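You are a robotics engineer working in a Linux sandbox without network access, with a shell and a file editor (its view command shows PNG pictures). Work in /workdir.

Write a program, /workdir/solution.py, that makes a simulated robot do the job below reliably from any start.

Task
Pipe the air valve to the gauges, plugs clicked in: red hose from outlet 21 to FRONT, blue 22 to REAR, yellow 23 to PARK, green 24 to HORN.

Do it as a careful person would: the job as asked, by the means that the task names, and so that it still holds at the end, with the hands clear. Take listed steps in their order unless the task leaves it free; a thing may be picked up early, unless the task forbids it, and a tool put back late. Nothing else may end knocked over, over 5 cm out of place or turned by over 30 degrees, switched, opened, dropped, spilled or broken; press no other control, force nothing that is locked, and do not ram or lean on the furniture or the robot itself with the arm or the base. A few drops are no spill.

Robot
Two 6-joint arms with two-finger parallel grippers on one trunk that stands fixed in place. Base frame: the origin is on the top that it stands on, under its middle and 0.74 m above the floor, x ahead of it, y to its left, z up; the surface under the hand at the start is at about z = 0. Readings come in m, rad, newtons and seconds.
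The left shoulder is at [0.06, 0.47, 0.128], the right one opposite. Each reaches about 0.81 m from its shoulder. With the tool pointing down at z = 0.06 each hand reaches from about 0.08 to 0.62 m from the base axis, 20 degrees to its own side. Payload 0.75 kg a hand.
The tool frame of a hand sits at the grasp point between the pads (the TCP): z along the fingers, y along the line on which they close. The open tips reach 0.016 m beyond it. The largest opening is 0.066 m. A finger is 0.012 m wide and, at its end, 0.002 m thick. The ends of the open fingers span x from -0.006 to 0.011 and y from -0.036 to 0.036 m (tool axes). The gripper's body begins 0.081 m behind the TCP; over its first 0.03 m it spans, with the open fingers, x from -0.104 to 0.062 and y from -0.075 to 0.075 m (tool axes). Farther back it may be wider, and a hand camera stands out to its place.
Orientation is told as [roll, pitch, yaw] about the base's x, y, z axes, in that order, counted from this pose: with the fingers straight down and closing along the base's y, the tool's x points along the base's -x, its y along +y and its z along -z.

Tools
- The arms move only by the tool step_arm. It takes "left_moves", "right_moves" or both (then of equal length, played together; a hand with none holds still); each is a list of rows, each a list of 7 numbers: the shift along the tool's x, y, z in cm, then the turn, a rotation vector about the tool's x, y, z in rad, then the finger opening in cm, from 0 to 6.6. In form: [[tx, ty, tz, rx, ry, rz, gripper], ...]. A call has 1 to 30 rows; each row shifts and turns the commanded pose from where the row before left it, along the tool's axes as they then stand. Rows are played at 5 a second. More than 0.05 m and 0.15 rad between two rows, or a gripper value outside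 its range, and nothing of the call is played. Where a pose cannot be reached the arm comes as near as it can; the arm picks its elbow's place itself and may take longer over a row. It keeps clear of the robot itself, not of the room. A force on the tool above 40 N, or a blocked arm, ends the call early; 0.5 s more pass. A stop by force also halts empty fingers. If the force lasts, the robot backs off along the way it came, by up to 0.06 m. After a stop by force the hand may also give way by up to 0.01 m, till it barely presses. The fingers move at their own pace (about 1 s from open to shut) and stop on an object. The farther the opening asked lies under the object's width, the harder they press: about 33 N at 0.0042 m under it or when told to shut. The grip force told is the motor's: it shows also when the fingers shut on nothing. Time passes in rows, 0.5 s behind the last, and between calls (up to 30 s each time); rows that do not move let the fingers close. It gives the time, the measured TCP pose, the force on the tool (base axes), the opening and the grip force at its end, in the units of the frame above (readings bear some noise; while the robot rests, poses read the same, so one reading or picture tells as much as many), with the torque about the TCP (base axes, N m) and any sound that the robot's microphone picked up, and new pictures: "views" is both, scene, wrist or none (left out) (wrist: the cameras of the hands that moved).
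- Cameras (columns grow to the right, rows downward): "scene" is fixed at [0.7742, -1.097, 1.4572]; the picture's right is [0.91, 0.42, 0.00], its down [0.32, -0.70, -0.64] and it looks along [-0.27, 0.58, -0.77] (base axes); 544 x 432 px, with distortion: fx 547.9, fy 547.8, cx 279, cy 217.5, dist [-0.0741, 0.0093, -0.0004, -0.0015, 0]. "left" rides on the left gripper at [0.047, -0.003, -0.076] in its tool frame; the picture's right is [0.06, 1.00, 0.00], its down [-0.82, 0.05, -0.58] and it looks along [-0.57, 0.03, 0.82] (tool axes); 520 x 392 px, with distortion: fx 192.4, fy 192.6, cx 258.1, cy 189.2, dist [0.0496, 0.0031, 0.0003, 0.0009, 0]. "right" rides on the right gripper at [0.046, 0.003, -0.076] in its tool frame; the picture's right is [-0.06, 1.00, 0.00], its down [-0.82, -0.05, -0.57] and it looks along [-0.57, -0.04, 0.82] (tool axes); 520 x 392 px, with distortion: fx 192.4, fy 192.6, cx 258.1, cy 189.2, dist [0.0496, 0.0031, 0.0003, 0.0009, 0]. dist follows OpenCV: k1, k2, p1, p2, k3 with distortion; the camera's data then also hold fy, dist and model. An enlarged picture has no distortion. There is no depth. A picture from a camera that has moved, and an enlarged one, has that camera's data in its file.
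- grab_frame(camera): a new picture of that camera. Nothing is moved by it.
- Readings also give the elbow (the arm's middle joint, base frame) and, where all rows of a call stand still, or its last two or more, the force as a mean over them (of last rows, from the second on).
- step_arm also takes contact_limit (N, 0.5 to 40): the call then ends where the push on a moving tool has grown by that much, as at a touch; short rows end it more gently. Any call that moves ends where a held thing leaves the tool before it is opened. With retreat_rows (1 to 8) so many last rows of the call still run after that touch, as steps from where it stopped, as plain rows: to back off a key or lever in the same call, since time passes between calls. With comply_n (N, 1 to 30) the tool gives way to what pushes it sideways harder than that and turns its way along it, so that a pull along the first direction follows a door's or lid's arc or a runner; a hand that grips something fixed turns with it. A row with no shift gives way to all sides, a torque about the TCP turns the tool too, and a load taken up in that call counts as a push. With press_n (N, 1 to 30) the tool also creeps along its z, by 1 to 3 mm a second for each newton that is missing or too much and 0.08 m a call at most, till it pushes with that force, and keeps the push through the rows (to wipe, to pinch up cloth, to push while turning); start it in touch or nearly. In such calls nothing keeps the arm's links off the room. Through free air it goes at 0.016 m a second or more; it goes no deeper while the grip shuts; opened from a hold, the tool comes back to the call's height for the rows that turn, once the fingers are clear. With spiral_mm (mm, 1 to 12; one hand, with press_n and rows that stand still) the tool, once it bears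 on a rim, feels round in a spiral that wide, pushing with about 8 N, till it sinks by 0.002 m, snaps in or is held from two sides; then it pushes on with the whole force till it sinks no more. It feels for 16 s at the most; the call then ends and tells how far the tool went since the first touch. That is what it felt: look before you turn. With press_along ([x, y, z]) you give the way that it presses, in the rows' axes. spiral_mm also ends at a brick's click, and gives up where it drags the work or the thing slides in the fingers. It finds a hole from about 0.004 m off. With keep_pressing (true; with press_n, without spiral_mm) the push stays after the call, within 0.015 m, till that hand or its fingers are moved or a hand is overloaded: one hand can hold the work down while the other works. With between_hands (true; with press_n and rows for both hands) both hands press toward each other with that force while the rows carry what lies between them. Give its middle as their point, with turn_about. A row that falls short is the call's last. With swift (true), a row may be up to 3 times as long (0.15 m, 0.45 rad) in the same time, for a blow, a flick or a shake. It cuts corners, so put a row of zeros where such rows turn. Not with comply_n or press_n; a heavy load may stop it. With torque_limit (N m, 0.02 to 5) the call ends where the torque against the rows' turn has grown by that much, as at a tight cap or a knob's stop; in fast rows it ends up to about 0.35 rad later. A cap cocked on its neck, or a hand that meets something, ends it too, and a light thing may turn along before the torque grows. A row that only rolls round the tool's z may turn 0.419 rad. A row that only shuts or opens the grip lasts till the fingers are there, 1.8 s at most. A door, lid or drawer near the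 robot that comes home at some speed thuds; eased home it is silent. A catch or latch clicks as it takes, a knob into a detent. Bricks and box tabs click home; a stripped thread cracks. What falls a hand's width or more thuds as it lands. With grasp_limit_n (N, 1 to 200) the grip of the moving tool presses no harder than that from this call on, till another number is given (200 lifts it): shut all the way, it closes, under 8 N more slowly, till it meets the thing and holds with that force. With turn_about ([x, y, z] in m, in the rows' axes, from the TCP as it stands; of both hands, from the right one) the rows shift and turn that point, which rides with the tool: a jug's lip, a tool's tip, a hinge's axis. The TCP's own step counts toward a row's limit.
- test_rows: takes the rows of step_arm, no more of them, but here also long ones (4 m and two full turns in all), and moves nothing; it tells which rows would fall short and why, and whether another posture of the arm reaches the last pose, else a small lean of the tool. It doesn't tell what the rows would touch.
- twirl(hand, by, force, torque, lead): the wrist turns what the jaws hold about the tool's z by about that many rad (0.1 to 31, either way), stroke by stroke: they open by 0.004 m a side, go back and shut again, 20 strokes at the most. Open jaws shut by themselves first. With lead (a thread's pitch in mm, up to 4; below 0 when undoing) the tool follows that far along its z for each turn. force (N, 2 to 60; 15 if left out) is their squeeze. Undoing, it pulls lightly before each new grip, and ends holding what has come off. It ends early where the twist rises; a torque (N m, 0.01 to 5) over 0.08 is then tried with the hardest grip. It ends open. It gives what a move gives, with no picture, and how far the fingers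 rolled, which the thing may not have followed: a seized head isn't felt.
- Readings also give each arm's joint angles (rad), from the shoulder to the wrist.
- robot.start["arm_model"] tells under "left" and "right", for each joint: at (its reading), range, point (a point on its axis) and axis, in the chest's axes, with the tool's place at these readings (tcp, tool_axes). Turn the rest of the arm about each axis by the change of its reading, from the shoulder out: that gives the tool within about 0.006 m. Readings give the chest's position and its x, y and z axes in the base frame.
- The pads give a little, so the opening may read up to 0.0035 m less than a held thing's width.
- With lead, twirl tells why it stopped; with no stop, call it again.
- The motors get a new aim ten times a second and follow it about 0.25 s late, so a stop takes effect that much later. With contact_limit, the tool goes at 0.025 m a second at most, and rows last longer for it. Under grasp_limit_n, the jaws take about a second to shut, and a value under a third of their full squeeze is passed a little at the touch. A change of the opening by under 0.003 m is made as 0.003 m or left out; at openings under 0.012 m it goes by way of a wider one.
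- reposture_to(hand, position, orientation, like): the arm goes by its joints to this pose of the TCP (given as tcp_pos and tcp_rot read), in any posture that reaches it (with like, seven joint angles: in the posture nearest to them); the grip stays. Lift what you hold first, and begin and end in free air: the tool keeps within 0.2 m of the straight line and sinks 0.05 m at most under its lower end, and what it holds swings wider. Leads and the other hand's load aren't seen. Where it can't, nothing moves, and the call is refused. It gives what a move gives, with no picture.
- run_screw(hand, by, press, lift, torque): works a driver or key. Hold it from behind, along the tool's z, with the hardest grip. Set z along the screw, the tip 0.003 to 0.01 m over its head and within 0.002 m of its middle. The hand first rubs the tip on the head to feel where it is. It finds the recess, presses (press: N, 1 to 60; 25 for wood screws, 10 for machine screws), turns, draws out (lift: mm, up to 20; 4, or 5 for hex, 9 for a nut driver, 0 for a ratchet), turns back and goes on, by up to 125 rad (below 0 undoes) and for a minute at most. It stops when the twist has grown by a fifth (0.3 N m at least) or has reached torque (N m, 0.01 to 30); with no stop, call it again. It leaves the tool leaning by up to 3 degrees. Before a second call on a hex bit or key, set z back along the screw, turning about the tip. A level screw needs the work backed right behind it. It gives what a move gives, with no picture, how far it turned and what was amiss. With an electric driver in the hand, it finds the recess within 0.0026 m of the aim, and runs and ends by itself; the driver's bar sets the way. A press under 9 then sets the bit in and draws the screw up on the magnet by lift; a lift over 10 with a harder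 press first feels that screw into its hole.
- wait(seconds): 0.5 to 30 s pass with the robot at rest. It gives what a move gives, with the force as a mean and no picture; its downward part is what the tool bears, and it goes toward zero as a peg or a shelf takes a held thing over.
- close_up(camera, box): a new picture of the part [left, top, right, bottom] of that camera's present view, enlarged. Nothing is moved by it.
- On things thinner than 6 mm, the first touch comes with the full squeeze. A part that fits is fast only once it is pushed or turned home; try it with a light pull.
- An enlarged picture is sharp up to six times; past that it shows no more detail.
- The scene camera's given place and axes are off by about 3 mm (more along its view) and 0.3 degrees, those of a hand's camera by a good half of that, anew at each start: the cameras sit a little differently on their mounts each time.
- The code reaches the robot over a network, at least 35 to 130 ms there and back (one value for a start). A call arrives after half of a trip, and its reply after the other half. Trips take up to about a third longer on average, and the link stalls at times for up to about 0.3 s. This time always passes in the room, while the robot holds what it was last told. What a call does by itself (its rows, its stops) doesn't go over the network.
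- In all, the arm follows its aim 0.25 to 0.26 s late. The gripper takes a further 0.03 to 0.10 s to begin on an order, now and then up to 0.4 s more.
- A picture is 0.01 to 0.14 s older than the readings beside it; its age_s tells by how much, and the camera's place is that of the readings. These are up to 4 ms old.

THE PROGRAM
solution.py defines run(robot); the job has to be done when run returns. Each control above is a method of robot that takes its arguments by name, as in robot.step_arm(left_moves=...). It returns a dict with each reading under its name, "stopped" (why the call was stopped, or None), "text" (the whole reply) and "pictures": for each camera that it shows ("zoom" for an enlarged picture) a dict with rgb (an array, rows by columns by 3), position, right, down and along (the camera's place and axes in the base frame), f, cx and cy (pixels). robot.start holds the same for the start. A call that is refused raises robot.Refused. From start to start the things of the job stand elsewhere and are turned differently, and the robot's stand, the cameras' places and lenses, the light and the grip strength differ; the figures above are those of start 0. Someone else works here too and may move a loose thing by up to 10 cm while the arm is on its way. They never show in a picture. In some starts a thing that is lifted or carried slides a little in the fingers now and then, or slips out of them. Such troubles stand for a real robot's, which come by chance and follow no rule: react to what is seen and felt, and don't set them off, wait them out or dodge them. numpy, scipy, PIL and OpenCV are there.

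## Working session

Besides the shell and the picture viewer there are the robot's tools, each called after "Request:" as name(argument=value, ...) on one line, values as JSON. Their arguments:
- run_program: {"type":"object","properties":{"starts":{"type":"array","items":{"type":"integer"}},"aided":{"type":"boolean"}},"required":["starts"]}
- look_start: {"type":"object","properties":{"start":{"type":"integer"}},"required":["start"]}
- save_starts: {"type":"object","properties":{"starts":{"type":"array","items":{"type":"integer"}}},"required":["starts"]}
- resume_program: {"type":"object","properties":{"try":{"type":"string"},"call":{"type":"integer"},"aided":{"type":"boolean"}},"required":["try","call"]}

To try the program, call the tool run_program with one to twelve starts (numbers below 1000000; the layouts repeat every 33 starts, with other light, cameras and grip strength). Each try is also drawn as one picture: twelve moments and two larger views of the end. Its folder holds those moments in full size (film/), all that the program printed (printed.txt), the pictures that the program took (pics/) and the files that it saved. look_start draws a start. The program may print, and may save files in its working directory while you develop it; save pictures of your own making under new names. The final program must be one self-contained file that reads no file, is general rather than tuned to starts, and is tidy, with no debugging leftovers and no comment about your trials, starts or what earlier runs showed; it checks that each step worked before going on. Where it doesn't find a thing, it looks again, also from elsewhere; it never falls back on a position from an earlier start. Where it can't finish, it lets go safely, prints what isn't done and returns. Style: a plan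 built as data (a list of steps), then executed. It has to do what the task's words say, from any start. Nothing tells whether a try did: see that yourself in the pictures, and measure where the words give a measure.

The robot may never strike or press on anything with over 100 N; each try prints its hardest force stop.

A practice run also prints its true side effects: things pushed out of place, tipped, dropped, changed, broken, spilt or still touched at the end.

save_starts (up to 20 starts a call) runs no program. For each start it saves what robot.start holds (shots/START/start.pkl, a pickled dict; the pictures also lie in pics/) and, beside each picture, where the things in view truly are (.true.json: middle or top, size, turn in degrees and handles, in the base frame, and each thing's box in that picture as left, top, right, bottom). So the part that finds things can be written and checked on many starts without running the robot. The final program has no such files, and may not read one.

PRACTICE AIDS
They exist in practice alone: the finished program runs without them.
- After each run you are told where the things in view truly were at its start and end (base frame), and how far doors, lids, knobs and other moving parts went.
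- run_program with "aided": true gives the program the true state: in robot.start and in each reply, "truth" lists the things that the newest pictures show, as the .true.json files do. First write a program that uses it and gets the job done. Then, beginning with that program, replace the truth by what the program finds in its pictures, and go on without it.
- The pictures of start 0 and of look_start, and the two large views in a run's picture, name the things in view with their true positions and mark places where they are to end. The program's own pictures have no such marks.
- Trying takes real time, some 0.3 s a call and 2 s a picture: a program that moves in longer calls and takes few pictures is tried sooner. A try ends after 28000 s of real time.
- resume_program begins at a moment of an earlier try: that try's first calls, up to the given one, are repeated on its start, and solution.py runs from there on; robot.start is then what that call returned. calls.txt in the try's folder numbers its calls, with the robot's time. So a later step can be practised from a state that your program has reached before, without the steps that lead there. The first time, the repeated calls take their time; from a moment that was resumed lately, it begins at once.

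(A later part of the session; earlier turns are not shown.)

```bash
cd /workdir && cat src/1_head.py src/2_vision.py
```

```text
"""Pipes the air valve to the gauges.

Each hose is taken by its two plugs, one in each hand, bent into an arch and clicked in, the valve end first.
The hand cameras find plugs and ports by fitting their edges; the plan is a list of steps, rebuilt after any mishap.
"""
from collections import namedtuple

import cv2
import numpy as np
from scipy.spatial.transform import Rotation

MM, DEG = 0.001, np.pi / 180
UP = np.array([0.0, 0.0, 1.0])

HOSES = {"red": ("21", "FRONT"), "blue": ("22", "REAR"), "yellow": ("23", "PARK"), "green": ("24", "HORN")}

# The rig's frame lies level with the ports' mouths: x toward the hoses, y from the valve to the gauges.
# Each port has the hand that serves it and the side it comes from, clear of the plugs seated before.
Port = namedtuple("Port", "x y side heading")
PORTS = {
    "21": Port(0.034, -0.152, "right", -85 * DEG), "FRONT": Port(0.024, 0.073, "left", 70 * DEG),
    "22": Port(0.034, -0.092, "right", -155 * DEG), "REAR": Port(0.024, 0.183, "left", 80 * DEG),
    "23": Port(-0.026, -0.152, "right", -75 * DEG), "PARK": Port(0.024, 0.018, "left", 24 * DEG),
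    "24": Port(-0.026, -0.092, "right", -155 * DEG), "HORN": Port(0.024, 0.128, "left", 24 * DEG),
}
RIG_HEIGHT, BOARD_HEIGHT = 0.059, 0.012
MANIFOLD = np.array([[0.0075, -0.0095], [0.0573, -0.0095], [0.0573, 0.210], [0.0075, 0.210]])
BLOCKS = [  # x from, x to, y from, y to, top: the plate, the valve, the manifold and the gauges
    (-0.070, 0.070, -0.225, 0.225, -0.041), (-0.046, 0.061, -0.200, -0.040, -0.003),
    (0.007, 0.058, -0.010, 0.210, -0.003), (-0.070, -0.012, -0.010, 0.210, 0.045)]

# The plug's frame: z along the nose, from the front of the collar; x through two corners of the hexagon.
PLUG_TIP, PLUG_MIDDLE, PLUG_TAIL = (np.array([0.0, 0.0, z * MM]) for z in (13.3, -17.0, -35.0))
PLUG_RADIUS, HOSE_LENGTH = 8.4 * MM, 0.46
GRIP_LEAN = 38 * DEG


class Trouble(Exception):
    """A step did not work."""


# ---------------------------------------------------------------- geometry

inv = np.linalg.inv


def unit(v):
    return v / np.linalg.norm(v, axis=-1, keepdims=True)


def turn(vector):
    return Rotation.from_rotvec(vector).as_matrix()


def turn_of(axes):
    return Rotation.from_matrix(axes).as_rotvec()


def about_y(angle):
    return turn([0, angle, 0])


def about_z(angle):
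    return turn([0, 0, angle])


def pose(position=(0, 0, 0), axes=np.eye(3)):
    T = np.eye(4)
    T[:3, :3], T[:3, 3] = axes, position
    return T


def carry(T, points):
    return np.asarray(points, float) @ T[:3, :3].T + T[:3, 3]


def placed(axes, point, at):
    """The pose with these axes whose `point` lies `at` the given place."""
    return pose(at - axes @ point, axes)


def apart(A, B):
    return np.linalg.norm(A[:3, 3] - B[:3, 3]), np.linalg.norm(turn_of(A[:3, :3].T @ B[:3, :3]))


def axes_along(axis, up=UP):
    """Axes with z along `axis` and y toward `up`."""
    x = unit(np.cross(up, axis) + 1e-9)
    return np.column_stack([x, np.cross(axis, x), axis])


def levelled(T, point, height=RIG_HEIGHT):
    """T turned about its `point` to lie level, at the rig's height."""
    return placed(about_z(np.arctan2(-T[0, 1], T[1, 1])), point, np.r_[carry(T, point)[:2], height])


def mouth(name):
    return np.array([PORTS[name].x, PORTS[name].y, 0.0])


# ---------------------------------------------------------------- edge models: rows of a point and its direction

def line(a, b, step=1.0 * MM, trim=0.6 * MM):
    length = np.linalg.norm(b - a)
    along = np.linspace(trim, length - trim, max(2, int(length / step)))[:, None]
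    return np.hstack([a + along * (b - a) / length, np.tile((b - a) / length, (len(along), 1))])


def circle(radius, z, angles):
    c, s, o = np.cos(angles), np.sin(angles), np.zeros(len(angles))
    return np.column_stack([radius * c, radius * s, o + z, -s, c, o])


def hexagon(radius, z, phase=0.0):
    return circle(radius, z, phase + np.arange(6) * np.pi / 3)[:, :3]


def facing(corners, eye):
    middle = (corners + np.roll(corners, -1, 0)) / 2
    return np.sum(unit(middle * [1, 1, 0]) * unit(eye - middle), axis=1)


def flanks(radius, z0, z1, eye):
    view, half = np.arctan2(eye[1], eye[0]), np.arccos(min(1.0, radius / np.hypot(*eye[:2])))
    sides = circle(radius, 0, np.array([view - half, view + half]))[:, :3]
    return [line(side + z0 * UP, side + z1 * UP, trim=0.3 * MM) for side in sides]


def plug_edges(eye):
    edges = []
    for radius, front, back in ((8.66 * MM, 0, -7 * MM), (8.36 * MM, -7.6 * MM, -27 * MM)):
        a, b = hexagon(radius, front), hexagon(radius, back)
        seen = facing(a, eye) > 0.12
        for i in range(6):
            if seen[i] or seen[i - 1]:
                edges.append(line(a[i], b[i], 1.5 * MM))
            if seen[i]:
                edges.append(line(b[i], b[(i + 1) % 6]))
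            if seen[i] and front == 0:
                edges.append(line(a[i], a[(i + 1) % 6]))
    for radius, z0, z1 in ((3.87, 2.5, 5.5), (3.87, 8.2, 11.5), (4.85, -34.5, -29.0)):
        edges += flanks(radius * MM, z0 * MM, z1 * MM, eye)
    return np.vstack(edges)


def port_edges(eye, empty):
    top, rim, foot = (hexagon(r * MM, z * MM, np.pi / 6) for r, z in ((10.65, 0), (11.45, -0.8), (11.45, -6)))
    side, rise = facing(rim, eye), unit(eye)[2]
    around = np.linspace(0, 2 * np.pi, 24, endpoint=False)
    edges = [circle(radius * MM, 0, around) for radius in (5.1, 4.2) if empty]
    for i in range(6):
        outline = foot if side[i] > 0 else rim if side[i] + 0.87 * rise > 0 else top
        if empty or side[i] > 0:
            edges.append(line(outline[i], outline[(i + 1) % 6], 1.5 * MM, 1.0 * MM))
        if (side[i] > 0) != (side[i - 1] > 0) and rise < 0.8:
            edges.append(line(rim[i], foot[i]))
    return np.vstack(edges + [np.zeros((0, 6))])


def rig_edges(side, seated):
    """The model of one hand's half of the rig."""
    names = [name for name, port in PORTS.items() if port.side == side]
    top = np.c_[MANIFOLD, np.full(4, -6 * MM)]
    outline = [line(top[i - 1], top[i], 4 * MM, 3 * MM) for i in range(4) if side == "left"]
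    return lambda eye: np.vstack(
        outline + [port_edges(eye - mouth(name), name not in seated) + [*mouth(name), 0, 0, 0] for name in names])


# ---------------------------------------------------------------- pictures

class View:
    """An enlarged, undistorted picture. Poses that go in and come out are in the base frame."""

    def __init__(self, picture):
        self.rgb = cv2.GaussianBlur(picture["rgb"].astype(np.float32), (0, 0), 0.8)
        self.f, self.centre = picture["f"], np.array([picture["cx"], picture["cy"]])
        self.size = np.array(self.rgb.shape[1::-1])
        self.camera = camera_pose(picture)
        r, g, b = cv2.split(self.rgb)
        grey = (r + g + b) / 3
        self.gain = 1 / (cv2.GaussianBlur(grey, (0, 0), 12) + 25)
        self.layers = cv2.merge([grey, r - g, (r + g) / 2 - b])

    def project(self, points):
        return points[..., :2] / np.maximum(points[..., 2:], 1e-3) * self.f + self.centre

    def pixels(self, points):
        return self.project(carry(inv(self.camera), points))

    def inside(self, uv):
        return np.all((uv >= 2) & (uv < self.size - 3), axis=-1)

    @staticmethod
    def sample(image, uv):
        return cv2.remap(image, np.clip(uv, -9, 9999).astype(np.float32), None, cv2.INTER_LINEAR,
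                         borderMode=cv2.BORDER_REPLICATE)

    def mask(self, colour):
        r, g, b = cv2.split(np.log(self.rgb + 12))
        red, blue = r - g, b - g
        masks = {"red": (red > 0.55) & (blue > -0.7), "green": (red < -0.3) & (blue < 0.05),
                 "blue": (blue > 0.15) & (blue - red > 0.4), "yellow": (blue < -0.7) & (red < 0.35)}
        return (masks[colour] & (self.rgb.max(2) > 30)).astype(np.uint8)

    def outline(self, model, T):
        """The model's edge points in view (camera frame), their pixels and the edges' normals in the picture."""
        T = inv(self.camera) @ T
        edges = model(inv(T)[:3, 3])
        points = carry(T, edges[:, :3])
        uv = self.project(points)
        along = self.project(points + 1e-4 * edges[:, 3:] @ T[:3, :3].T) - uv
        keep = self.inside(uv) & (points[:, 2] > 0.02)
        return points[keep], uv[keep], unit(along[keep] + 1e-9) @ [[0, 1], [-1, 0]], len(edges)

    def edge_offsets(self, uv, normal, reach):
        """How far along each normal the nearest clear edge lies, and how clear it is."""
        steps = np.arange(-reach - 1.5, reach + 1.6, 0.5)
        across = uv[:, None] + steps[:, None] * normal[:, None]
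        along = (normal @ [[0, 1], [-1, 0]])[:, None]
        profile = sum(self.sample(self.layers, across + k * along) for k in (-1.5, 0, 1.5)) / 3
        slope = np.linalg.norm(profile[:, 2:] - profile[:, :-2], axis=2) * self.sample(self.gain, uv[:, None])
        left, mid, right, steps = slope[:, :-2], slope[:, 1:-1], slope[:, 2:], steps[2:-2]
        merit = np.where((mid >= left) & (mid > right), np.sqrt(mid) * np.exp(-(steps / (reach + 1)) ** 2), 0)
        at = np.arange(len(uv)), merit.argmax(1)
        bend = np.maximum(2 * mid[at] - left[at] - right[at], 1e-6)
        offset = steps[at[1]] + 0.25 * np.clip((right[at] - left[at]) / bend, -1, 1)
        return offset, np.where(merit[at] > 0, np.clip(mid[at] / 0.04 - 0.25, 0, 1), 0)

    def refine(self, model, T, pivot, slack):
        """Pulls the model onto the picture's edges. Gives its pose and the share of its edges that match."""
        axes, to_camera = T[:3, :3], inv(self.camera)
        prior = np.r_[np.full(3, 1 / 0.02), np.full(3, 1 / slack)] ** 2
        for reach in (6, 5, 4, 3, 2, 2, 1.5, 1.5):
            points, uv, normal, _ = self.outline(model, T)
            if len(uv) < 20:
                return T, 0.0
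            offset, strength = self.edge_offsets(uv, normal, reach)
            push = np.c_[normal, -np.sum(normal * points[:, :2], 1) / points[:, 2]] * self.f / points[:, 2:]
            lever = points - carry(to_camera @ T, pivot)
            J = np.hstack([push @ to_camera[:3, :3], np.cross(lever, push) @ to_camera[:3, :3]])
            drift, step = np.r_[0, 0, 0, turn_of(T[:3, :3] @ axes.T)], np.zeros(6)
            for scale in (reach, reach / 2, reach / 3):
                weight = strength / (1 + ((offset - J @ step) / scale) ** 2) ** 2 / 4
                step = np.linalg.solve(J.T @ (J * weight[:, None]) + np.diag(prior),
                                       J.T @ (weight * offset) - prior * drift)
            T = placed(turn(step[3:]) @ T[:3, :3], pivot, carry(T, pivot) + step[:3])
        _, uv, normal, total = self.outline(model, T)
        if len(uv) < 20:
            return T, 0.0
        offset, strength = self.edge_offsets(uv, normal, 2)
        return T, float(np.sum(strength * np.exp(-(offset / 1.2) ** 2)) / total)

    def edge_directions(self):
        gx, gy = (cv2.Sobel(self.layers, cv2.CV_32F, *d, scale=1 / 8) * self.gain[..., None] for d in ((1, 0), (0, 1)))
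        xx, yy, xy = (gx * gx).sum(2), (gy * gy).sum(2), (gx * gy).sum(2)
        return cv2.GaussianBlur(cv2.merge([xx - yy, 2 * xy]) / (xx + yy + 0.03 ** 2)[..., None], (0, 0), 1.5)

    def locate(self, model, guess, pivot, reach, turns=((0, 0, 0),), depths=(1.0,), slack=0.08, keep=5):
        """The best fit within `reach` (m, across the view) of the guess, tried at several turns and distances."""
        eye, centre = self.camera[:3, 3], carry(guess, pivot)
        ray = carry(inv(self.camera), centre)
        span = int(np.clip(reach * self.f / max(ray[2], 0.02), 2, 200))
        field = cv2.copyMakeBorder(self.edge_directions(), *[span] * 4, cv2.BORDER_CONSTANT, value=0)
        starts = []
        for T in (placed(guess[:3, :3] @ turn(t), pivot, eye + d * (centre - eye)) for t in turns for d in depths):
            _, uv, normal, total = self.outline(model, T)
            if len(uv) < 20:
                continue
            xy = np.rint(uv).astype(int)
            low, high = xy.min(0), xy.max(0) + 1
            template = np.zeros((*(high - low)[::-1], 2), np.float32)
            np.add.at(template, tuple((xy - low).T[::-1]), np.c_[normal ** 2 @ [1, -1], 2 * normal.prod(1)])
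            window = field[low[1]:high[1] + 2 * span, low[0]:high[0] + 2 * span]
            _, score, _, at = cv2.minMaxLoc(cv2.matchTemplate(window, template, cv2.TM_CCORR))
            shift = np.array([at[0] - span, at[1] - span, 0]) * ray[2] / self.f
            swing = turn(self.camera[:3, :3] @ np.cross(unit(ray), unit(ray + shift)))
            starts.append((score / total, placed(swing, eye, eye) @ T))
        starts.sort(key=lambda start: -start[0])
        fits = [self.refine(model, T, pivot, slack) for _, T in starts[:keep]]
        return max(fits, key=lambda fit: fit[1], default=(guess, 0.0))

    def manifold(self):
        """A rough pose of the rig, from the blue top of its manifold; None if that is not in view."""
        step, low = 2 * MM, np.array([-0.05, -0.6])
        x, y = np.meshgrid(*(start + step * np.arange(n) for start, n in zip(low, (350, 600))), indexing="ij")
        uv = self.pixels(np.dstack([x, y, np.full_like(x, RIG_HEIGHT - 0.012)]))
        blue = (self.sample(self.mask("blue"), uv) * self.inside(uv)).astype(np.float32)
        middle, grid = MANIFOLD.mean(0), np.moveaxis(np.mgrid[-75:76, -75:76], 0, 2) * step
        best = (0.3, None)
        for yaw in np.arange(-45, 46, 2) * DEG:
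            beyond = np.max(np.abs(grid @ about_z(yaw)[:2, :2]) - (MANIFOLD[2] - middle), axis=2)
            template = np.where(beyond < 0, 1.0, np.where(beyond < 0.015, -0.5, 0.0)) / np.sum(beyond < 0)
            _, score, _, at = cv2.minMaxLoc(cv2.filter2D(blue, -1, template, borderType=cv2.BORDER_CONSTANT))
            if score > best[0]:
                best = score, placed(about_z(yaw), np.r_[middle, 0], np.r_[low + step * np.array(at[::-1]), RIG_HEIGHT])
        return best[1]

    def lumps(self, colour):
        """Places where that colour is as thick as a plug's body lying low over the table."""
        mask = cv2.morphologyEx(self.mask(colour), cv2.MORPH_CLOSE, np.ones((3, 3), np.uint8))
        thickness = cv2.distanceTransform(mask, cv2.DIST_L2, cv2.DIST_MASK_PRECISE)
        places = []
        for _ in range(40):
            _, radius, _, at = cv2.minMaxLoc(thickness)
            if radius < 2.5:
                break
            cv2.circle(thickness, at, int(2.5 * radius), 0, -1)
            ray = np.r_[(np.array(at) - self.centre) / self.f, 1]
            place = carry(self.camera, ray * self.f * PLUG_RADIUS / radius)
            eye = self.camera[:3, 3]
            share = (BOARD_HEIGHT + PLUG_RADIUS - eye[2]) / (place[2] - eye[2])
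            if 0.65 < share < 2.0:
                places.append(eye + (place - eye) * (share if share < 1.15 else 1))
        return places

    def plug_near(self, place, colour):
        """The plug of that colour at about this place, however it is turned; None if there is none."""
        ray = unit(place - self.camera[:3, 3])
        seeds = [axes_along(about_z(heading) @ about_y(dip) @ [1, 0, 0], -ray) @ about_z(roll)
                 for heading in np.arange(0, 360, 10) * DEG for dip in (0, 35 * DEG) for roll in (-20 * DEG, 0, 20 * DEG)]
        plug, match = self.locate(plug_edges, pose(place - PLUG_MIDDLE), PLUG_MIDDLE, 0.010,
                                  [turn_of(seed) for seed in seeds], slack=0.3, keep=8)
        plug, match = self.locate(plug_edges, plug, PLUG_MIDDLE, 0.003, rolls(), (0.92, 1, 1.08), slack=0.2)
        return plug if match > 0.5 and self.shows(plug, colour) else None

    def shows(self, plug, colour):
        body = np.outer(np.linspace(-0.023, -0.011, 9), UP)
        return self.sample(self.mask(colour), self.pixels(carry(plug, body))[None]).mean() > 0.5


def camera_pose(picture):
    axes = np.array([picture["right"], picture["down"], picture["along"]]).T
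    return pose(picture["position"], Rotation.from_matrix(axes).as_matrix())


def rolls():
    return [roll * DEG * UP for roll in (0, -15, 15, 30)]
```

```bash
cd /workdir && cat src/3_arms.py src/4_job.py
```

```text
# ---------------------------------------------------------------- arms

SIDES = {"right": -1, "left": 1}
UPPER_ARM, FOREARM, HAND = np.array([0.0595, 0.0, 0.3]), 0.3, 0.1997
JOINT_RANGE = np.array([[-3.0, -1.77, 0.45, -3.0, 0.1, -3.0], [3.0, 1.18, 3.0, 3.0, 2.17, 3.0]])
JOINT_STIFFNESS = np.array([55.0, 230.0, 220.0, 50.0, 100.0, 20.0])


def tool_axes(heading, lean):
    """Fingers down with the camera toward `heading`, then swung toward the camera's side by `lean`."""
    return about_z(heading) @ np.diag([1.0, -1.0, -1.0]) @ about_y(lean)


def shoulder(side):
    return np.array([0.06, 0.47 * SIDES[side], 0.128])


def forward(side, q):
    upper = about_z(q[0]) @ about_y(q[1])
    fore = upper @ about_y(q[2])
    axes = fore @ about_z(q[3]) @ about_y(q[4]) @ about_z(q[5])
    return pose(shoulder(side) + upper @ UPPER_ARM + FOREARM * fore[:, 2] + HAND * axes[:, 2], axes)


def inverse(side, T):
    """Joint angles for a tool pose; one too far away gives a straight elbow, which is outside JOINT_RANGE."""
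    upper, skew = np.linalg.norm(UPPER_ARM), np.arctan2(UPPER_ARM[0], UPPER_ARM[2])
    wrist = carry(T, [0, 0, -HAND]) - shoulder(side)
    bend = np.arccos(np.clip((wrist @ wrist - upper ** 2 - FOREARM ** 2) / (2 * upper * FOREARM), -1, 1))
    swing = np.arctan2(wrist[1], wrist[0])
    lift = np.arctan2(np.hypot(*wrist[:2]), wrist[2]) - np.arctan2(FOREARM * np.sin(bend), upper + FOREARM * np.cos(bend))
    M = (about_z(swing) @ about_y(lift + bend)).T @ T[:3, :3]
    return np.array([swing, lift - skew, bend + skew, np.arctan2(M[1, 2], M[0, 2]),
                     np.arccos(np.clip(M[2, 2], -1, 1)), np.arctan2(M[2, 1], -M[2, 0])])


def reaches(side, *poses):
    joints = np.array([inverse(side, T) for T in poses])
    return bool(np.all((joints > JOINT_RANGE[0]) & (joints < JOINT_RANGE[1])))


def loaded(side, T, point, force):
    """The pose to command so that the soft joints leave the tool at T while its `point` pushes with `force`."""
    q = inverse(side, T)
    lever = np.array([carry(forward(side, q + d), point) - carry(T, point) for d in 1e-5 * np.eye(6)]) / 1e-5
    return forward(side, q + lever @ force / JOINT_STIFFNESS)


def leg(side, A, B, count):
    """Poses after A up to B: the fingertips go straight, the wrist turns as its joints would."""
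    a, b = inverse(side, A), inverse(side, B)
    return [pose(A[:3, 3] + share * (B[:3, 3] - A[:3, 3]), forward(side, a + share * (b - a))[:3, :3])
            for share in np.arange(1, count + 1) / count]


def rows_needed(side, A, B, step):
    poses = [A] + leg(side, A, B, 10)
    distance, angle = 10 * np.max([apart(*pair) for pair in zip(poses, poses[1:])], axis=0)
    joint = np.abs(inverse(side, A) - inverse(side, B)).max()
    return int(np.ceil(max(distance / step, angle / 0.12, joint / 0.16, 1)))


def swirl(T, radius, count):
    """A level spiral that closes in on T. It shakes the joints out of their friction."""
    return [pose(about_z(i * np.pi / 3.5) @ [radius * (1 - i / (count - 1)), 0, 0]) @ T for i in range(count)]


class Arm:
    """`at` is the measured tool pose, `aim` the commanded one, `held` the plug's pose in the tool's frame."""

    def __init__(self, robot, side):
        self.robot, self.side = robot, side
        self.read(robot.start)
        self.aim, self.opening = self.at, 6.6
        self.lens = robot.start["pictures"][side]
        self.mount = inv(self.at) @ camera_pose(self.lens)
        self.rig = self.held = None

    def read(self, reply):
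        axes = Rotation.from_euler("xyz", reply[f"{self.side}_tcp_rot"]).as_matrix() @ np.diag([-1, 1, -1])
        self.at = pose(reply[f"{self.side}_tcp_pos"], axes)
        self.width, self.force = reply[f"{self.side}_width"], np.array(reply[f"{self.side}_wrist_force"])

    def rows(self, poses):
        steps = [inv(A) @ B for A, B in zip([self.aim] + poses, poses)]
        self.aim = poses[-1]
        return [[float(v) for v in (*100 * step[:3, 3], *turn_of(step[:3, :3]), self.opening)] for step in steps]

    def look(self, point=None, span=None):
        """A picture `span` metres wide around the point, or the whole view."""
        size = np.array(self.lens["rgb"].shape[1::-1])
        corner, zoom = np.zeros(2), 1.0
        if point is not None:
            ray = carry(inv(self.at @ self.mount), point)
            ray[2] = max(ray[2], 0.02)
            zoom = np.clip(size[0] * ray[2] / (span * self.lens["f"]), 1, 5.5)
            centre = ray[:2] / ray[2] * self.lens["f"] + [self.lens["cx"], self.lens["cy"]]
            corner = np.clip(centre - size / zoom / 2, 0, size - size / zoom)
        box = [int(v) for v in (*corner, *(corner + size / zoom))]
        view = View(self.robot.close_up(camera=self.side, box=box)["pictures"]["zoom"])
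        self.at = view.camera @ inv(self.mount)
        return view

    def gazing(self, point, axes, distance):
        """The tool pose with these axes from which the camera sees the point just ahead of the fingers."""
        return placed(axes, carry(self.mount, distance * unit(np.array([0, -0.52, 1]))), point)


# ---------------------------------------------------------------- grasps

GRIP_OPENING = 3.0
HULL = np.array([(x, y, z) for z, half_x, half_y in ((0.014, 0.006, 0.018), (-0.010, 0.012, 0.028), (-0.040, 0.018, 0.040),
                                                    (-0.081, 0.030, 0.060), (-0.110, 0.030, 0.060))
                 for x in (-half_x, 0, half_x) for y in np.linspace(-half_y, half_y, 5)]
                + [(x, y, -0.085) for x in (0.062, -0.070, -0.104) for y in (-0.022, 0.022)])


def grip_on_plug(lean):
    """The tool's pose in the frame of a plug whose y points to the side the hand comes from."""
    axes = np.array([[0, 1, 0], [0, 0, 1], [1, 0, 0]]) @ tool_axes(0, lean)
    return pose(PLUG_MIDDLE + [0, 0.008, -0.015 * np.sin(lean)], axes)


def raised(grasp, lean, height):
    return grasp @ pose(about_y(-lean) @ [0, 0, -height])


def clear(tool, rig, seated):
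    """Whether the gripper keeps off the table, the rig and the seated plugs."""
    x, y, z = carry(inv(rig) @ tool, HULL).T
    plugs = [(p.x - 0.012, p.x + 0.012, p.y - 0.012, p.y + 0.012, 0.05) for p in map(PORTS.get, seated)]
    margin = 0.005
    return z.min() > -RIG_HEIGHT - 0.012 and not any(
        np.any((x > x0 - margin) & (x < x1 + margin) & (y > y0 - margin) & (y < y1 + margin) & (z < top - 0.012))
        for x0, x1, y0, y1, top in BLOCKS + plugs)


def find_grasp(arm, plug, lean, seated):
    """The tool pose on the plug, from as near straight above as arm and rig allow; None if there is none."""
    axis = plug[:3, 2]
    most = 180 if abs(axis[2]) > 0.6 else 20
    for roll in sorted(np.arange(-most, most + 1, 10), key=abs):
        grasp = pose(plug[:3, 3], axes_along(axis) @ about_z(roll * DEG)) @ grip_on_plug(lean)
        way = [raised(grasp, lean, height) for height in (0, 0.03, 0.06)]
        if reaches(arm.side, *way) and all(clear(T, arm.rig, seated) for T in way):
            return grasp
    return None


def lying(rig, x, y, side):
    """A plug that lies on the board with its middle at this place of the rig's frame, the nose outward."""
    axes = axes_along(np.array([0, SIDES[side], 0.0]))
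    return rig @ placed(axes, PLUG_MIDDLE, np.array([x, y, BOARD_HEIGHT + 0.0075 - RIG_HEIGHT]))


def nose_down(arm, rig, tip, heading):
    """The tool pose that holds its plug upright with the tip at this place of the rig's frame."""
    axes = tool_axes(heading, GRIP_LEAN - np.pi / 2)
    swing = np.cross(axes @ arm.held[:3, 2], -UP)
    axes = turn(unit(swing + 1e-12) * np.arcsin(np.linalg.norm(swing))) @ axes
    return rig @ placed(axes, carry(arm.held, PLUG_TIP), np.asarray(tip, float))


def stand_off(name, heading, height=0.06):
    return mouth(name) + about_z(heading) @ [0.04, 0, height]


def heading_at(arm, name):
    """The port's heading, turned toward the arm's own side as far as its reach demands."""
    for heading in PORTS[name].heading + SIDES[arm.side] * np.arange(0, 31, 3) * DEG:
        if reaches(arm.side, *(nose_down(arm, arm.rig, tip, heading) for tip in (mouth(name), stand_off(name, heading)))):
            return heading
    raise Trouble(f"port {name} is out of reach as the plug is held")


# ---------------------------------------------------------------- the job

class Job:
    def __init__(self, robot):
        self.robot = robot
        self.arms = {side: Arm(robot, side) for side in SIDES}
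        self.seated, self.plugs, self.snapped = set(), {}, False

    def arm_of(self, name):
        return self.arms[PORTS[name].side]

    # ---- moving

    def play(self, paths, **options):
        """Plays equally long lists of tool poses, one for each arm that moves. Gives why it stopped, if it did."""
        stopped = None
        for first in range(0, len(next(iter(paths.values()))), 30):
            moves = {f"{arm.side}_moves": arm.rows(path[first:first + 30]) for arm, path in paths.items()}
            reply = self.robot.step_arm(**moves, **options)
            self.snapped |= "snap" in reply["text"]
            stopped = reply["stopped"]
            for arm in self.arms.values():
                arm.read(reply)
                if stopped and arm in paths:
                    arm.aim = arm.at
            if stopped:
                break
        for arm in self.arms.values():
            if arm.held is not None and arm.width < 0.0105:
                arm.held = None
                raise Trouble(f"the plug slipped out of the {arm.side} hand")
        if stopped and "contact_limit" not in options:
            raise Trouble(f"a move was stopped: {stopped}")
        return stopped

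    def move(self, routes, step=0.03, **options):
        """Takes each arm through its waypoints, in step with the other."""
        paths = {arm: [arm.aim] for arm in routes}
        for goals in zip(*routes.values()):
            count = max(rows_needed(arm.side, paths[arm][-1], goal, step) for arm, goal in zip(routes, goals))
            for arm, goal in zip(routes, goals):
                paths[arm] += leg(arm.side, paths[arm][-1], goal, count)
        return self.play({arm: path[1:] for arm, path in paths.items()}, **options)

    def settle(self, arm, goal, tolerance):
        """Brings the tool closer to the goal than the joints' friction lets a plain move."""
        for _ in range(4):
            self.play({arm: leg(arm.side, arm.aim, goal, rows_needed(arm.side, arm.aim, goal, 0.01)) + swirl(goal, 0.006, 11)})
            arm.aim = arm.at
            distance, angle = apart(arm.at, goal)
            if distance < tolerance and angle < 1 * DEG:
                break

    def set_fingers(self, arm, opening):
        arm.opening = opening
        self.play({arm: [arm.aim] * 3})

    def home(self, arm):
        axes = arm.rig[:3, :3] @ tool_axes(SIDES[arm.side] * np.pi / 2, -12 * DEG)
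        return arm.gazing(self.front(arm), axes, 0.30)

    @staticmethod
    def front(arm):
        return carry(lying(arm.rig, 0.167, 0.255 * SIDES[arm.side], arm.side), PLUG_MIDDLE)

    # ---- looking

    def sight_rig(self, arm, view, pivot, reach):
        """Fits the arm's half of the rig in the view, keeps its place and gives its pose as this view shows it."""
        wide = reach > 0.01
        turns = [yaw * DEG * UP for yaw in ((0, -2, 2, -4, 4, -6, 6) if wide else (0,))]
        depths = (1, 0.96, 1.04, 0.92, 1.08) if wide else (1, 0.98, 1.02)
        rig, match = view.locate(rig_edges(arm.side, self.seated), arm.rig, pivot, reach, turns, depths, slack=0.05)
        if match < 0.3:
            return None
        arm.rig = levelled(rig, pivot, carry(rig, pivot)[2])
        return rig

    def survey(self):
        """Finds the rig from high above; then each hand takes a closer look at its own ports."""
        for x, y, heading in ((0.27, 0.12, 180), (0.27, 0.22, 150), (0.35, 0.12, 180), (0.20, 0.18, 130)):
            self.move({arm: [pose((x, y * SIDES[arm.side], 0.33), tool_axes(heading * DEG * SIDES[arm.side], 5 * DEG))]
                       for arm in self.arms.values()})
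            for scout in self.arms.values():
                rough = scout.look().manifold()
                if rough is not None and self.survey_closely(rough):
                    return
        raise Trouble("the rig is not found")

    def survey_closely(self, rough):
        middles = {arm: np.mean([mouth(name) for name in PORTS if self.arm_of(name) is arm], axis=0)
                   for arm in self.arms.values()}
        distance = 0.36 if self.seated else 0.22
        self.move({arm: [arm.gazing(carry(rough, middle), tool_axes(np.pi, 5 * DEG), distance)]
                   for arm, middle in middles.items()})
        for arm, middle in middles.items():
            arm.rig = rough
            if self.sight_rig(arm, arm.look(carry(rough, middle), 0.34), middle, 0.06) is None:
                return False
        return True

    def plugs_in(self, arm, view, colour, near, wanted=1):
        """The loose plugs of that colour in the view, those closest to the given place first."""
        found = []
        for place in sorted(view.lumps(colour), key=lambda place: np.linalg.norm(place - near))[:6]:
            taken = [carry(arm.rig, mouth(name)) for name in PORTS if colour == "yellow" or name in self.seated]
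            taken += [carry(plug, PLUG_MIDDLE) for plug in found]
            if any(np.linalg.norm((place - other)[:2]) < 0.025 for other in taken):
                continue
            plug = arm.look(place, 0.11).plug_near(place, colour)
            if plug is not None:
                found.append(plug)
            if len(found) == wanted:
                break
        return found

    def find(self, colour, names):
        """Finds a plug of the hose for each of these ports, first in front of the rig."""
        self.plugs = {}
        arms = [self.arm_of(name) for name in names]
        for arm in arms:
            arm.opening = 6.6
        self.move({arm: [self.home(arm)] for arm in arms})
        for arm in arms:
            found = self.plugs_in(arm, arm.look(self.front(arm), 0.42), colour, self.front(arm))
            if not found:
                raise Trouble(f"a {colour} plug is not found")
            self.plugs[arm] = found[0]

    def sight_held(self, arm, view):
        turns = [[pitch * DEG, 0, 0] + roll for pitch in (0, -10, 10, -20, 20) for roll in rolls()]
        plug, match = view.locate(plug_edges, arm.at @ arm.held, PLUG_MIDDLE, 0.015, turns, (1, 0.95, 1.05), slack=0.15)
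        if match < 0.5:
            raise Trouble(f"the plug is not seen in the {arm.side} hand")
        arm.held = inv(arm.at) @ pose(plug[:3, 3], axes_along(plug[:3, 2], -arm.at[:3, 2]))

    def sight_port(self, arm, name, reach):
        """Measures the held plug and the rig in one picture. Gives the port's pose."""
        view = arm.look(carry(arm.at @ arm.held, PLUG_TIP), 0.135)
        self.sight_held(arm, view)
        rig = self.sight_rig(arm, view, mouth(name), reach)
        if rig is None:
            raise Trouble(f"port {name} is not seen")
        return rig @ pose(mouth(name))

    # ---- taking and bringing

    def grip(self, arm, colour, lean):
        plug = self.plugs[arm]
        arm.opening = 6.6
        for height in (0.06, 0.025):
            grasp = find_grasp(arm, plug, lean, self.seated)
            if grasp is None:
                raise Trouble(f"the {colour} plug cannot be gripped where it lies")
            self.move({arm: [raised(grasp, lean, height)]})
            arm.opening = GRIP_OPENING
            view = arm.look(carry(plug, PLUG_MIDDLE), 0.12)
            turns = [[0, yaw * DEG, 0] + roll for yaw in (0, -6, 6) for roll in rolls()]
            plug, match = view.locate(plug_edges, plug, PLUG_MIDDLE, 0.03, turns, (1, 0.9, 1.1), slack=0.15)
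            if match < 0.6 or not view.shows(plug, colour):
                raise Trouble(f"the {colour} plug is no longer where it was")
        grasp = find_grasp(arm, plug, lean, self.seated)
        if grasp is None:
            raise Trouble(f"the {colour} plug cannot be gripped where it lies")
        self.settle(arm, raised(grasp, lean, 0.022), 0.002)
        self.move({arm: [raised(grasp, lean, -0.010)]}, step=0.003, contact_limit=5)
        self.set_fingers(arm, 0)
        arm.aim = arm.at
        if not 0.0115 < arm.width < 0.0185:
            raise Trouble(f"the {arm.side} hand missed the {colour} plug")
        arm.held = inv(grip_on_plug(lean))
        self.sight_held(arm, arm.look(carry(arm.at @ arm.held, PLUG_MIDDLE), 0.10))

    def take(self, colour, name):
        self.grip(self.arm_of(name), colour, GRIP_LEAN)

    def make_room(self, colour, name):
        """Lays a plug down afresh, if it lies where its hand cannot take it as the port needs."""
        arm = self.arm_of(name)
        plug = self.plugs[arm]
        if self.handy(arm, plug):
            return
        x, y, _ = carry(inv(arm.rig) @ plug, PLUG_MIDDLE)
        outward = SIDES[arm.side]
        places = (lying(arm.rig, np.clip(x, 0.115, 0.23), outward * far, arm.side)
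                  for far in np.arange(np.clip(outward * y, 0.20, 0.30), 0.40, 0.01))
        place = next((place for place in places if self.handy(arm, place, 0.015)), None)
        lean = next((lean for lean in np.array([15, 0, -15, -30]) * DEG if self.handy(arm, plug, lean=lean)), None)
        if place is None or lean is None:
            raise Trouble(f"the {colour} plug is out of reach")
        self.grip(arm, colour, lean)
        down = place @ inv(arm.held)
        self.move({arm: [pose(0.03 * UP) @ arm.aim, pose(0.03 * UP) @ down]}, step=0.015)
        self.put_down(arm, down)
        self.plugs[arm] = arm.at @ inv(down) @ place
        self.move({arm: [pose(0.06 * UP) @ arm.aim]})

    def handy(self, arm, plug, spare=0.006, lean=GRIP_LEAN):
        shifts = spare * np.array([[1, -SIDES[arm.side], 0], [-1, 0, 0]])
        return all(find_grasp(arm, pose(shift) @ plug, lean, self.seated) is not None for shift in shifts)

    def put_down(self, arm, down):
        self.move({arm: [pose(-0.012 * UP) @ down]}, step=0.004, contact_limit=5)
        arm.held = None
        self.set_fingers(arm, GRIP_OPENING)

    def bring(self, names):
        """Bends the hose into an arch in front of the rig and carries it over the other hoses to its ports."""
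        routes = {}
        for name in names:
            arm = self.arm_of(name)
            outward, heading = SIDES[arm.side], heading_at(arm, name)
            start = pose(0.03 * UP + 0.005 * arm.rig[:3, 1] * -outward) @ arm.aim
            upright = nose_down(arm, arm.rig, (0.13, 0.13 * outward, 0.07), outward * np.pi / 2)
            tail = carry(arm.held, PLUG_TAIL)
            shift = carry(upright, tail) - carry(start, tail)
            shares = np.arange(1, 10) / 9
            bend = [placed(T[:3, :3], tail, carry(start, tail) + shift * [s ** 1.6, s ** 1.6, s])
                    for T, s in zip(leg(arm.side, start, upright, 9), shares)]
            if arm.side == "right":
                over = [nose_down(arm, arm.rig, (0.12, -0.13, 0.23), -np.pi / 2),
                        nose_down(arm, arm.rig, stand_off(name, heading, 0.23), heading)]
            else:
                over = [nose_down(arm, arm.rig, (0.11, 0.13, 0.17), 80 * DEG),
                        nose_down(arm, arm.rig, (0.08, min(PORTS[name].y + 0.05, 0.18), 0.17), 75 * DEG)]
            routes[arm] = [start, *bend, *over, nose_down(arm, arm.rig, stand_off(name, heading), heading)]
        self.move(routes, step=0.025)

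    # ---- plugging in

    def tip(self, arm, port):
        return carry(inv(port) @ arm.at @ arm.held, PLUG_TIP)

    def lean_on(self, arm, port, heading, force, trim=(0, 0), rows=12):
        """Wiggles the plug while it bears on the port with this force, so that it neither misses nor jams."""
        goal = nose_down(arm, port, (*trim, min(self.tip(arm, port)[2], 0)), heading)
        aim = loaded(arm.side, goal, carry(arm.held, PLUG_TIP), -force * port[:3, 2])
        self.play({arm: leg(arm.side, arm.aim, aim, rows_needed(arm.side, arm.aim, aim, 0.01)) + swirl(aim, 0.004, rows)})

    def enter(self, arm, name, heading):
        """Sets the nose into the port's mouth. Gives the port's pose."""
        port = self.sight_port(arm, name, 0.035)
        for _ in range(4):
            self.move({arm: [nose_down(arm, port, 0.02 * UP, heading)]}, step=0.015)
            port = self.sight_port(arm, name, 0.012)
            self.settle(arm, nose_down(arm, port, 0.006 * UP, heading), 0.0015)
            port = self.sight_port(arm, name, 0.004)
            trim = np.zeros(2)
            for force in (3, 5, 5, 6):
                self.lean_on(arm, port, heading, force, trim, 20)
                tip = self.tip(arm, port)
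                if tip[2] < -0.0015 or np.linalg.norm(tip[:2]) > 0.007:
                    break
                trim -= 0.6 * tip[:2]
            port = self.sight_port(arm, name, 0.004)
            tip = self.tip(arm, port)
            if tip[2] < -0.0012 and np.linalg.norm(tip[:2]) < 0.0025:
                return port
        raise Trouble(f"the plug does not enter port {name}")

    def seat(self, name):
        arm = self.arm_of(name)
        heading = heading_at(arm, name)
        port = self.enter(arm, name, heading)
        self.snapped = False
        for force in (9, 13, 17, 20, 23, 26, 29, 32, 35):
            self.lean_on(arm, port, heading, force)
            if self.snapped or self.tip(arm, port)[2] < -0.016:
                break
        if not self.snapped:
            raise Trouble(f"the plug does not click into port {name}")
        self.seated.add(name)
        self.move({arm: [arm.at]}, step=0.008)
        back = [nose_down(arm, port, about_z(heading) @ [0.04, 0, height], heading) for height in (0.0, 0.06)]
        if arm.side == "right":
            back.append(nose_down(arm, arm.rig, stand_off(name, heading, 0.22), heading))
        arm.held = None
        self.set_fingers(arm, 2.6)
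        self.move({arm: back + [self.home(arm)]})


def plan(job):
    """The steps that are left, as (action, arguments...)."""
    steps = [("survey",)]
    for colour, ports in HOSES.items():
        names = [name for name in ports if name not in job.seated]
        if names:
            steps += [("find", colour, names)]
            steps += [("make_room", colour, name) for name in names]
            steps += [("take", colour, name) for name in names]
            steps += [("bring", names)]
            steps += [("seat", name) for name in names]
    return steps


def run(robot):
    job = Job(robot)
    for action, *arguments in plan(job):
        getattr(job, action)(*arguments)
```

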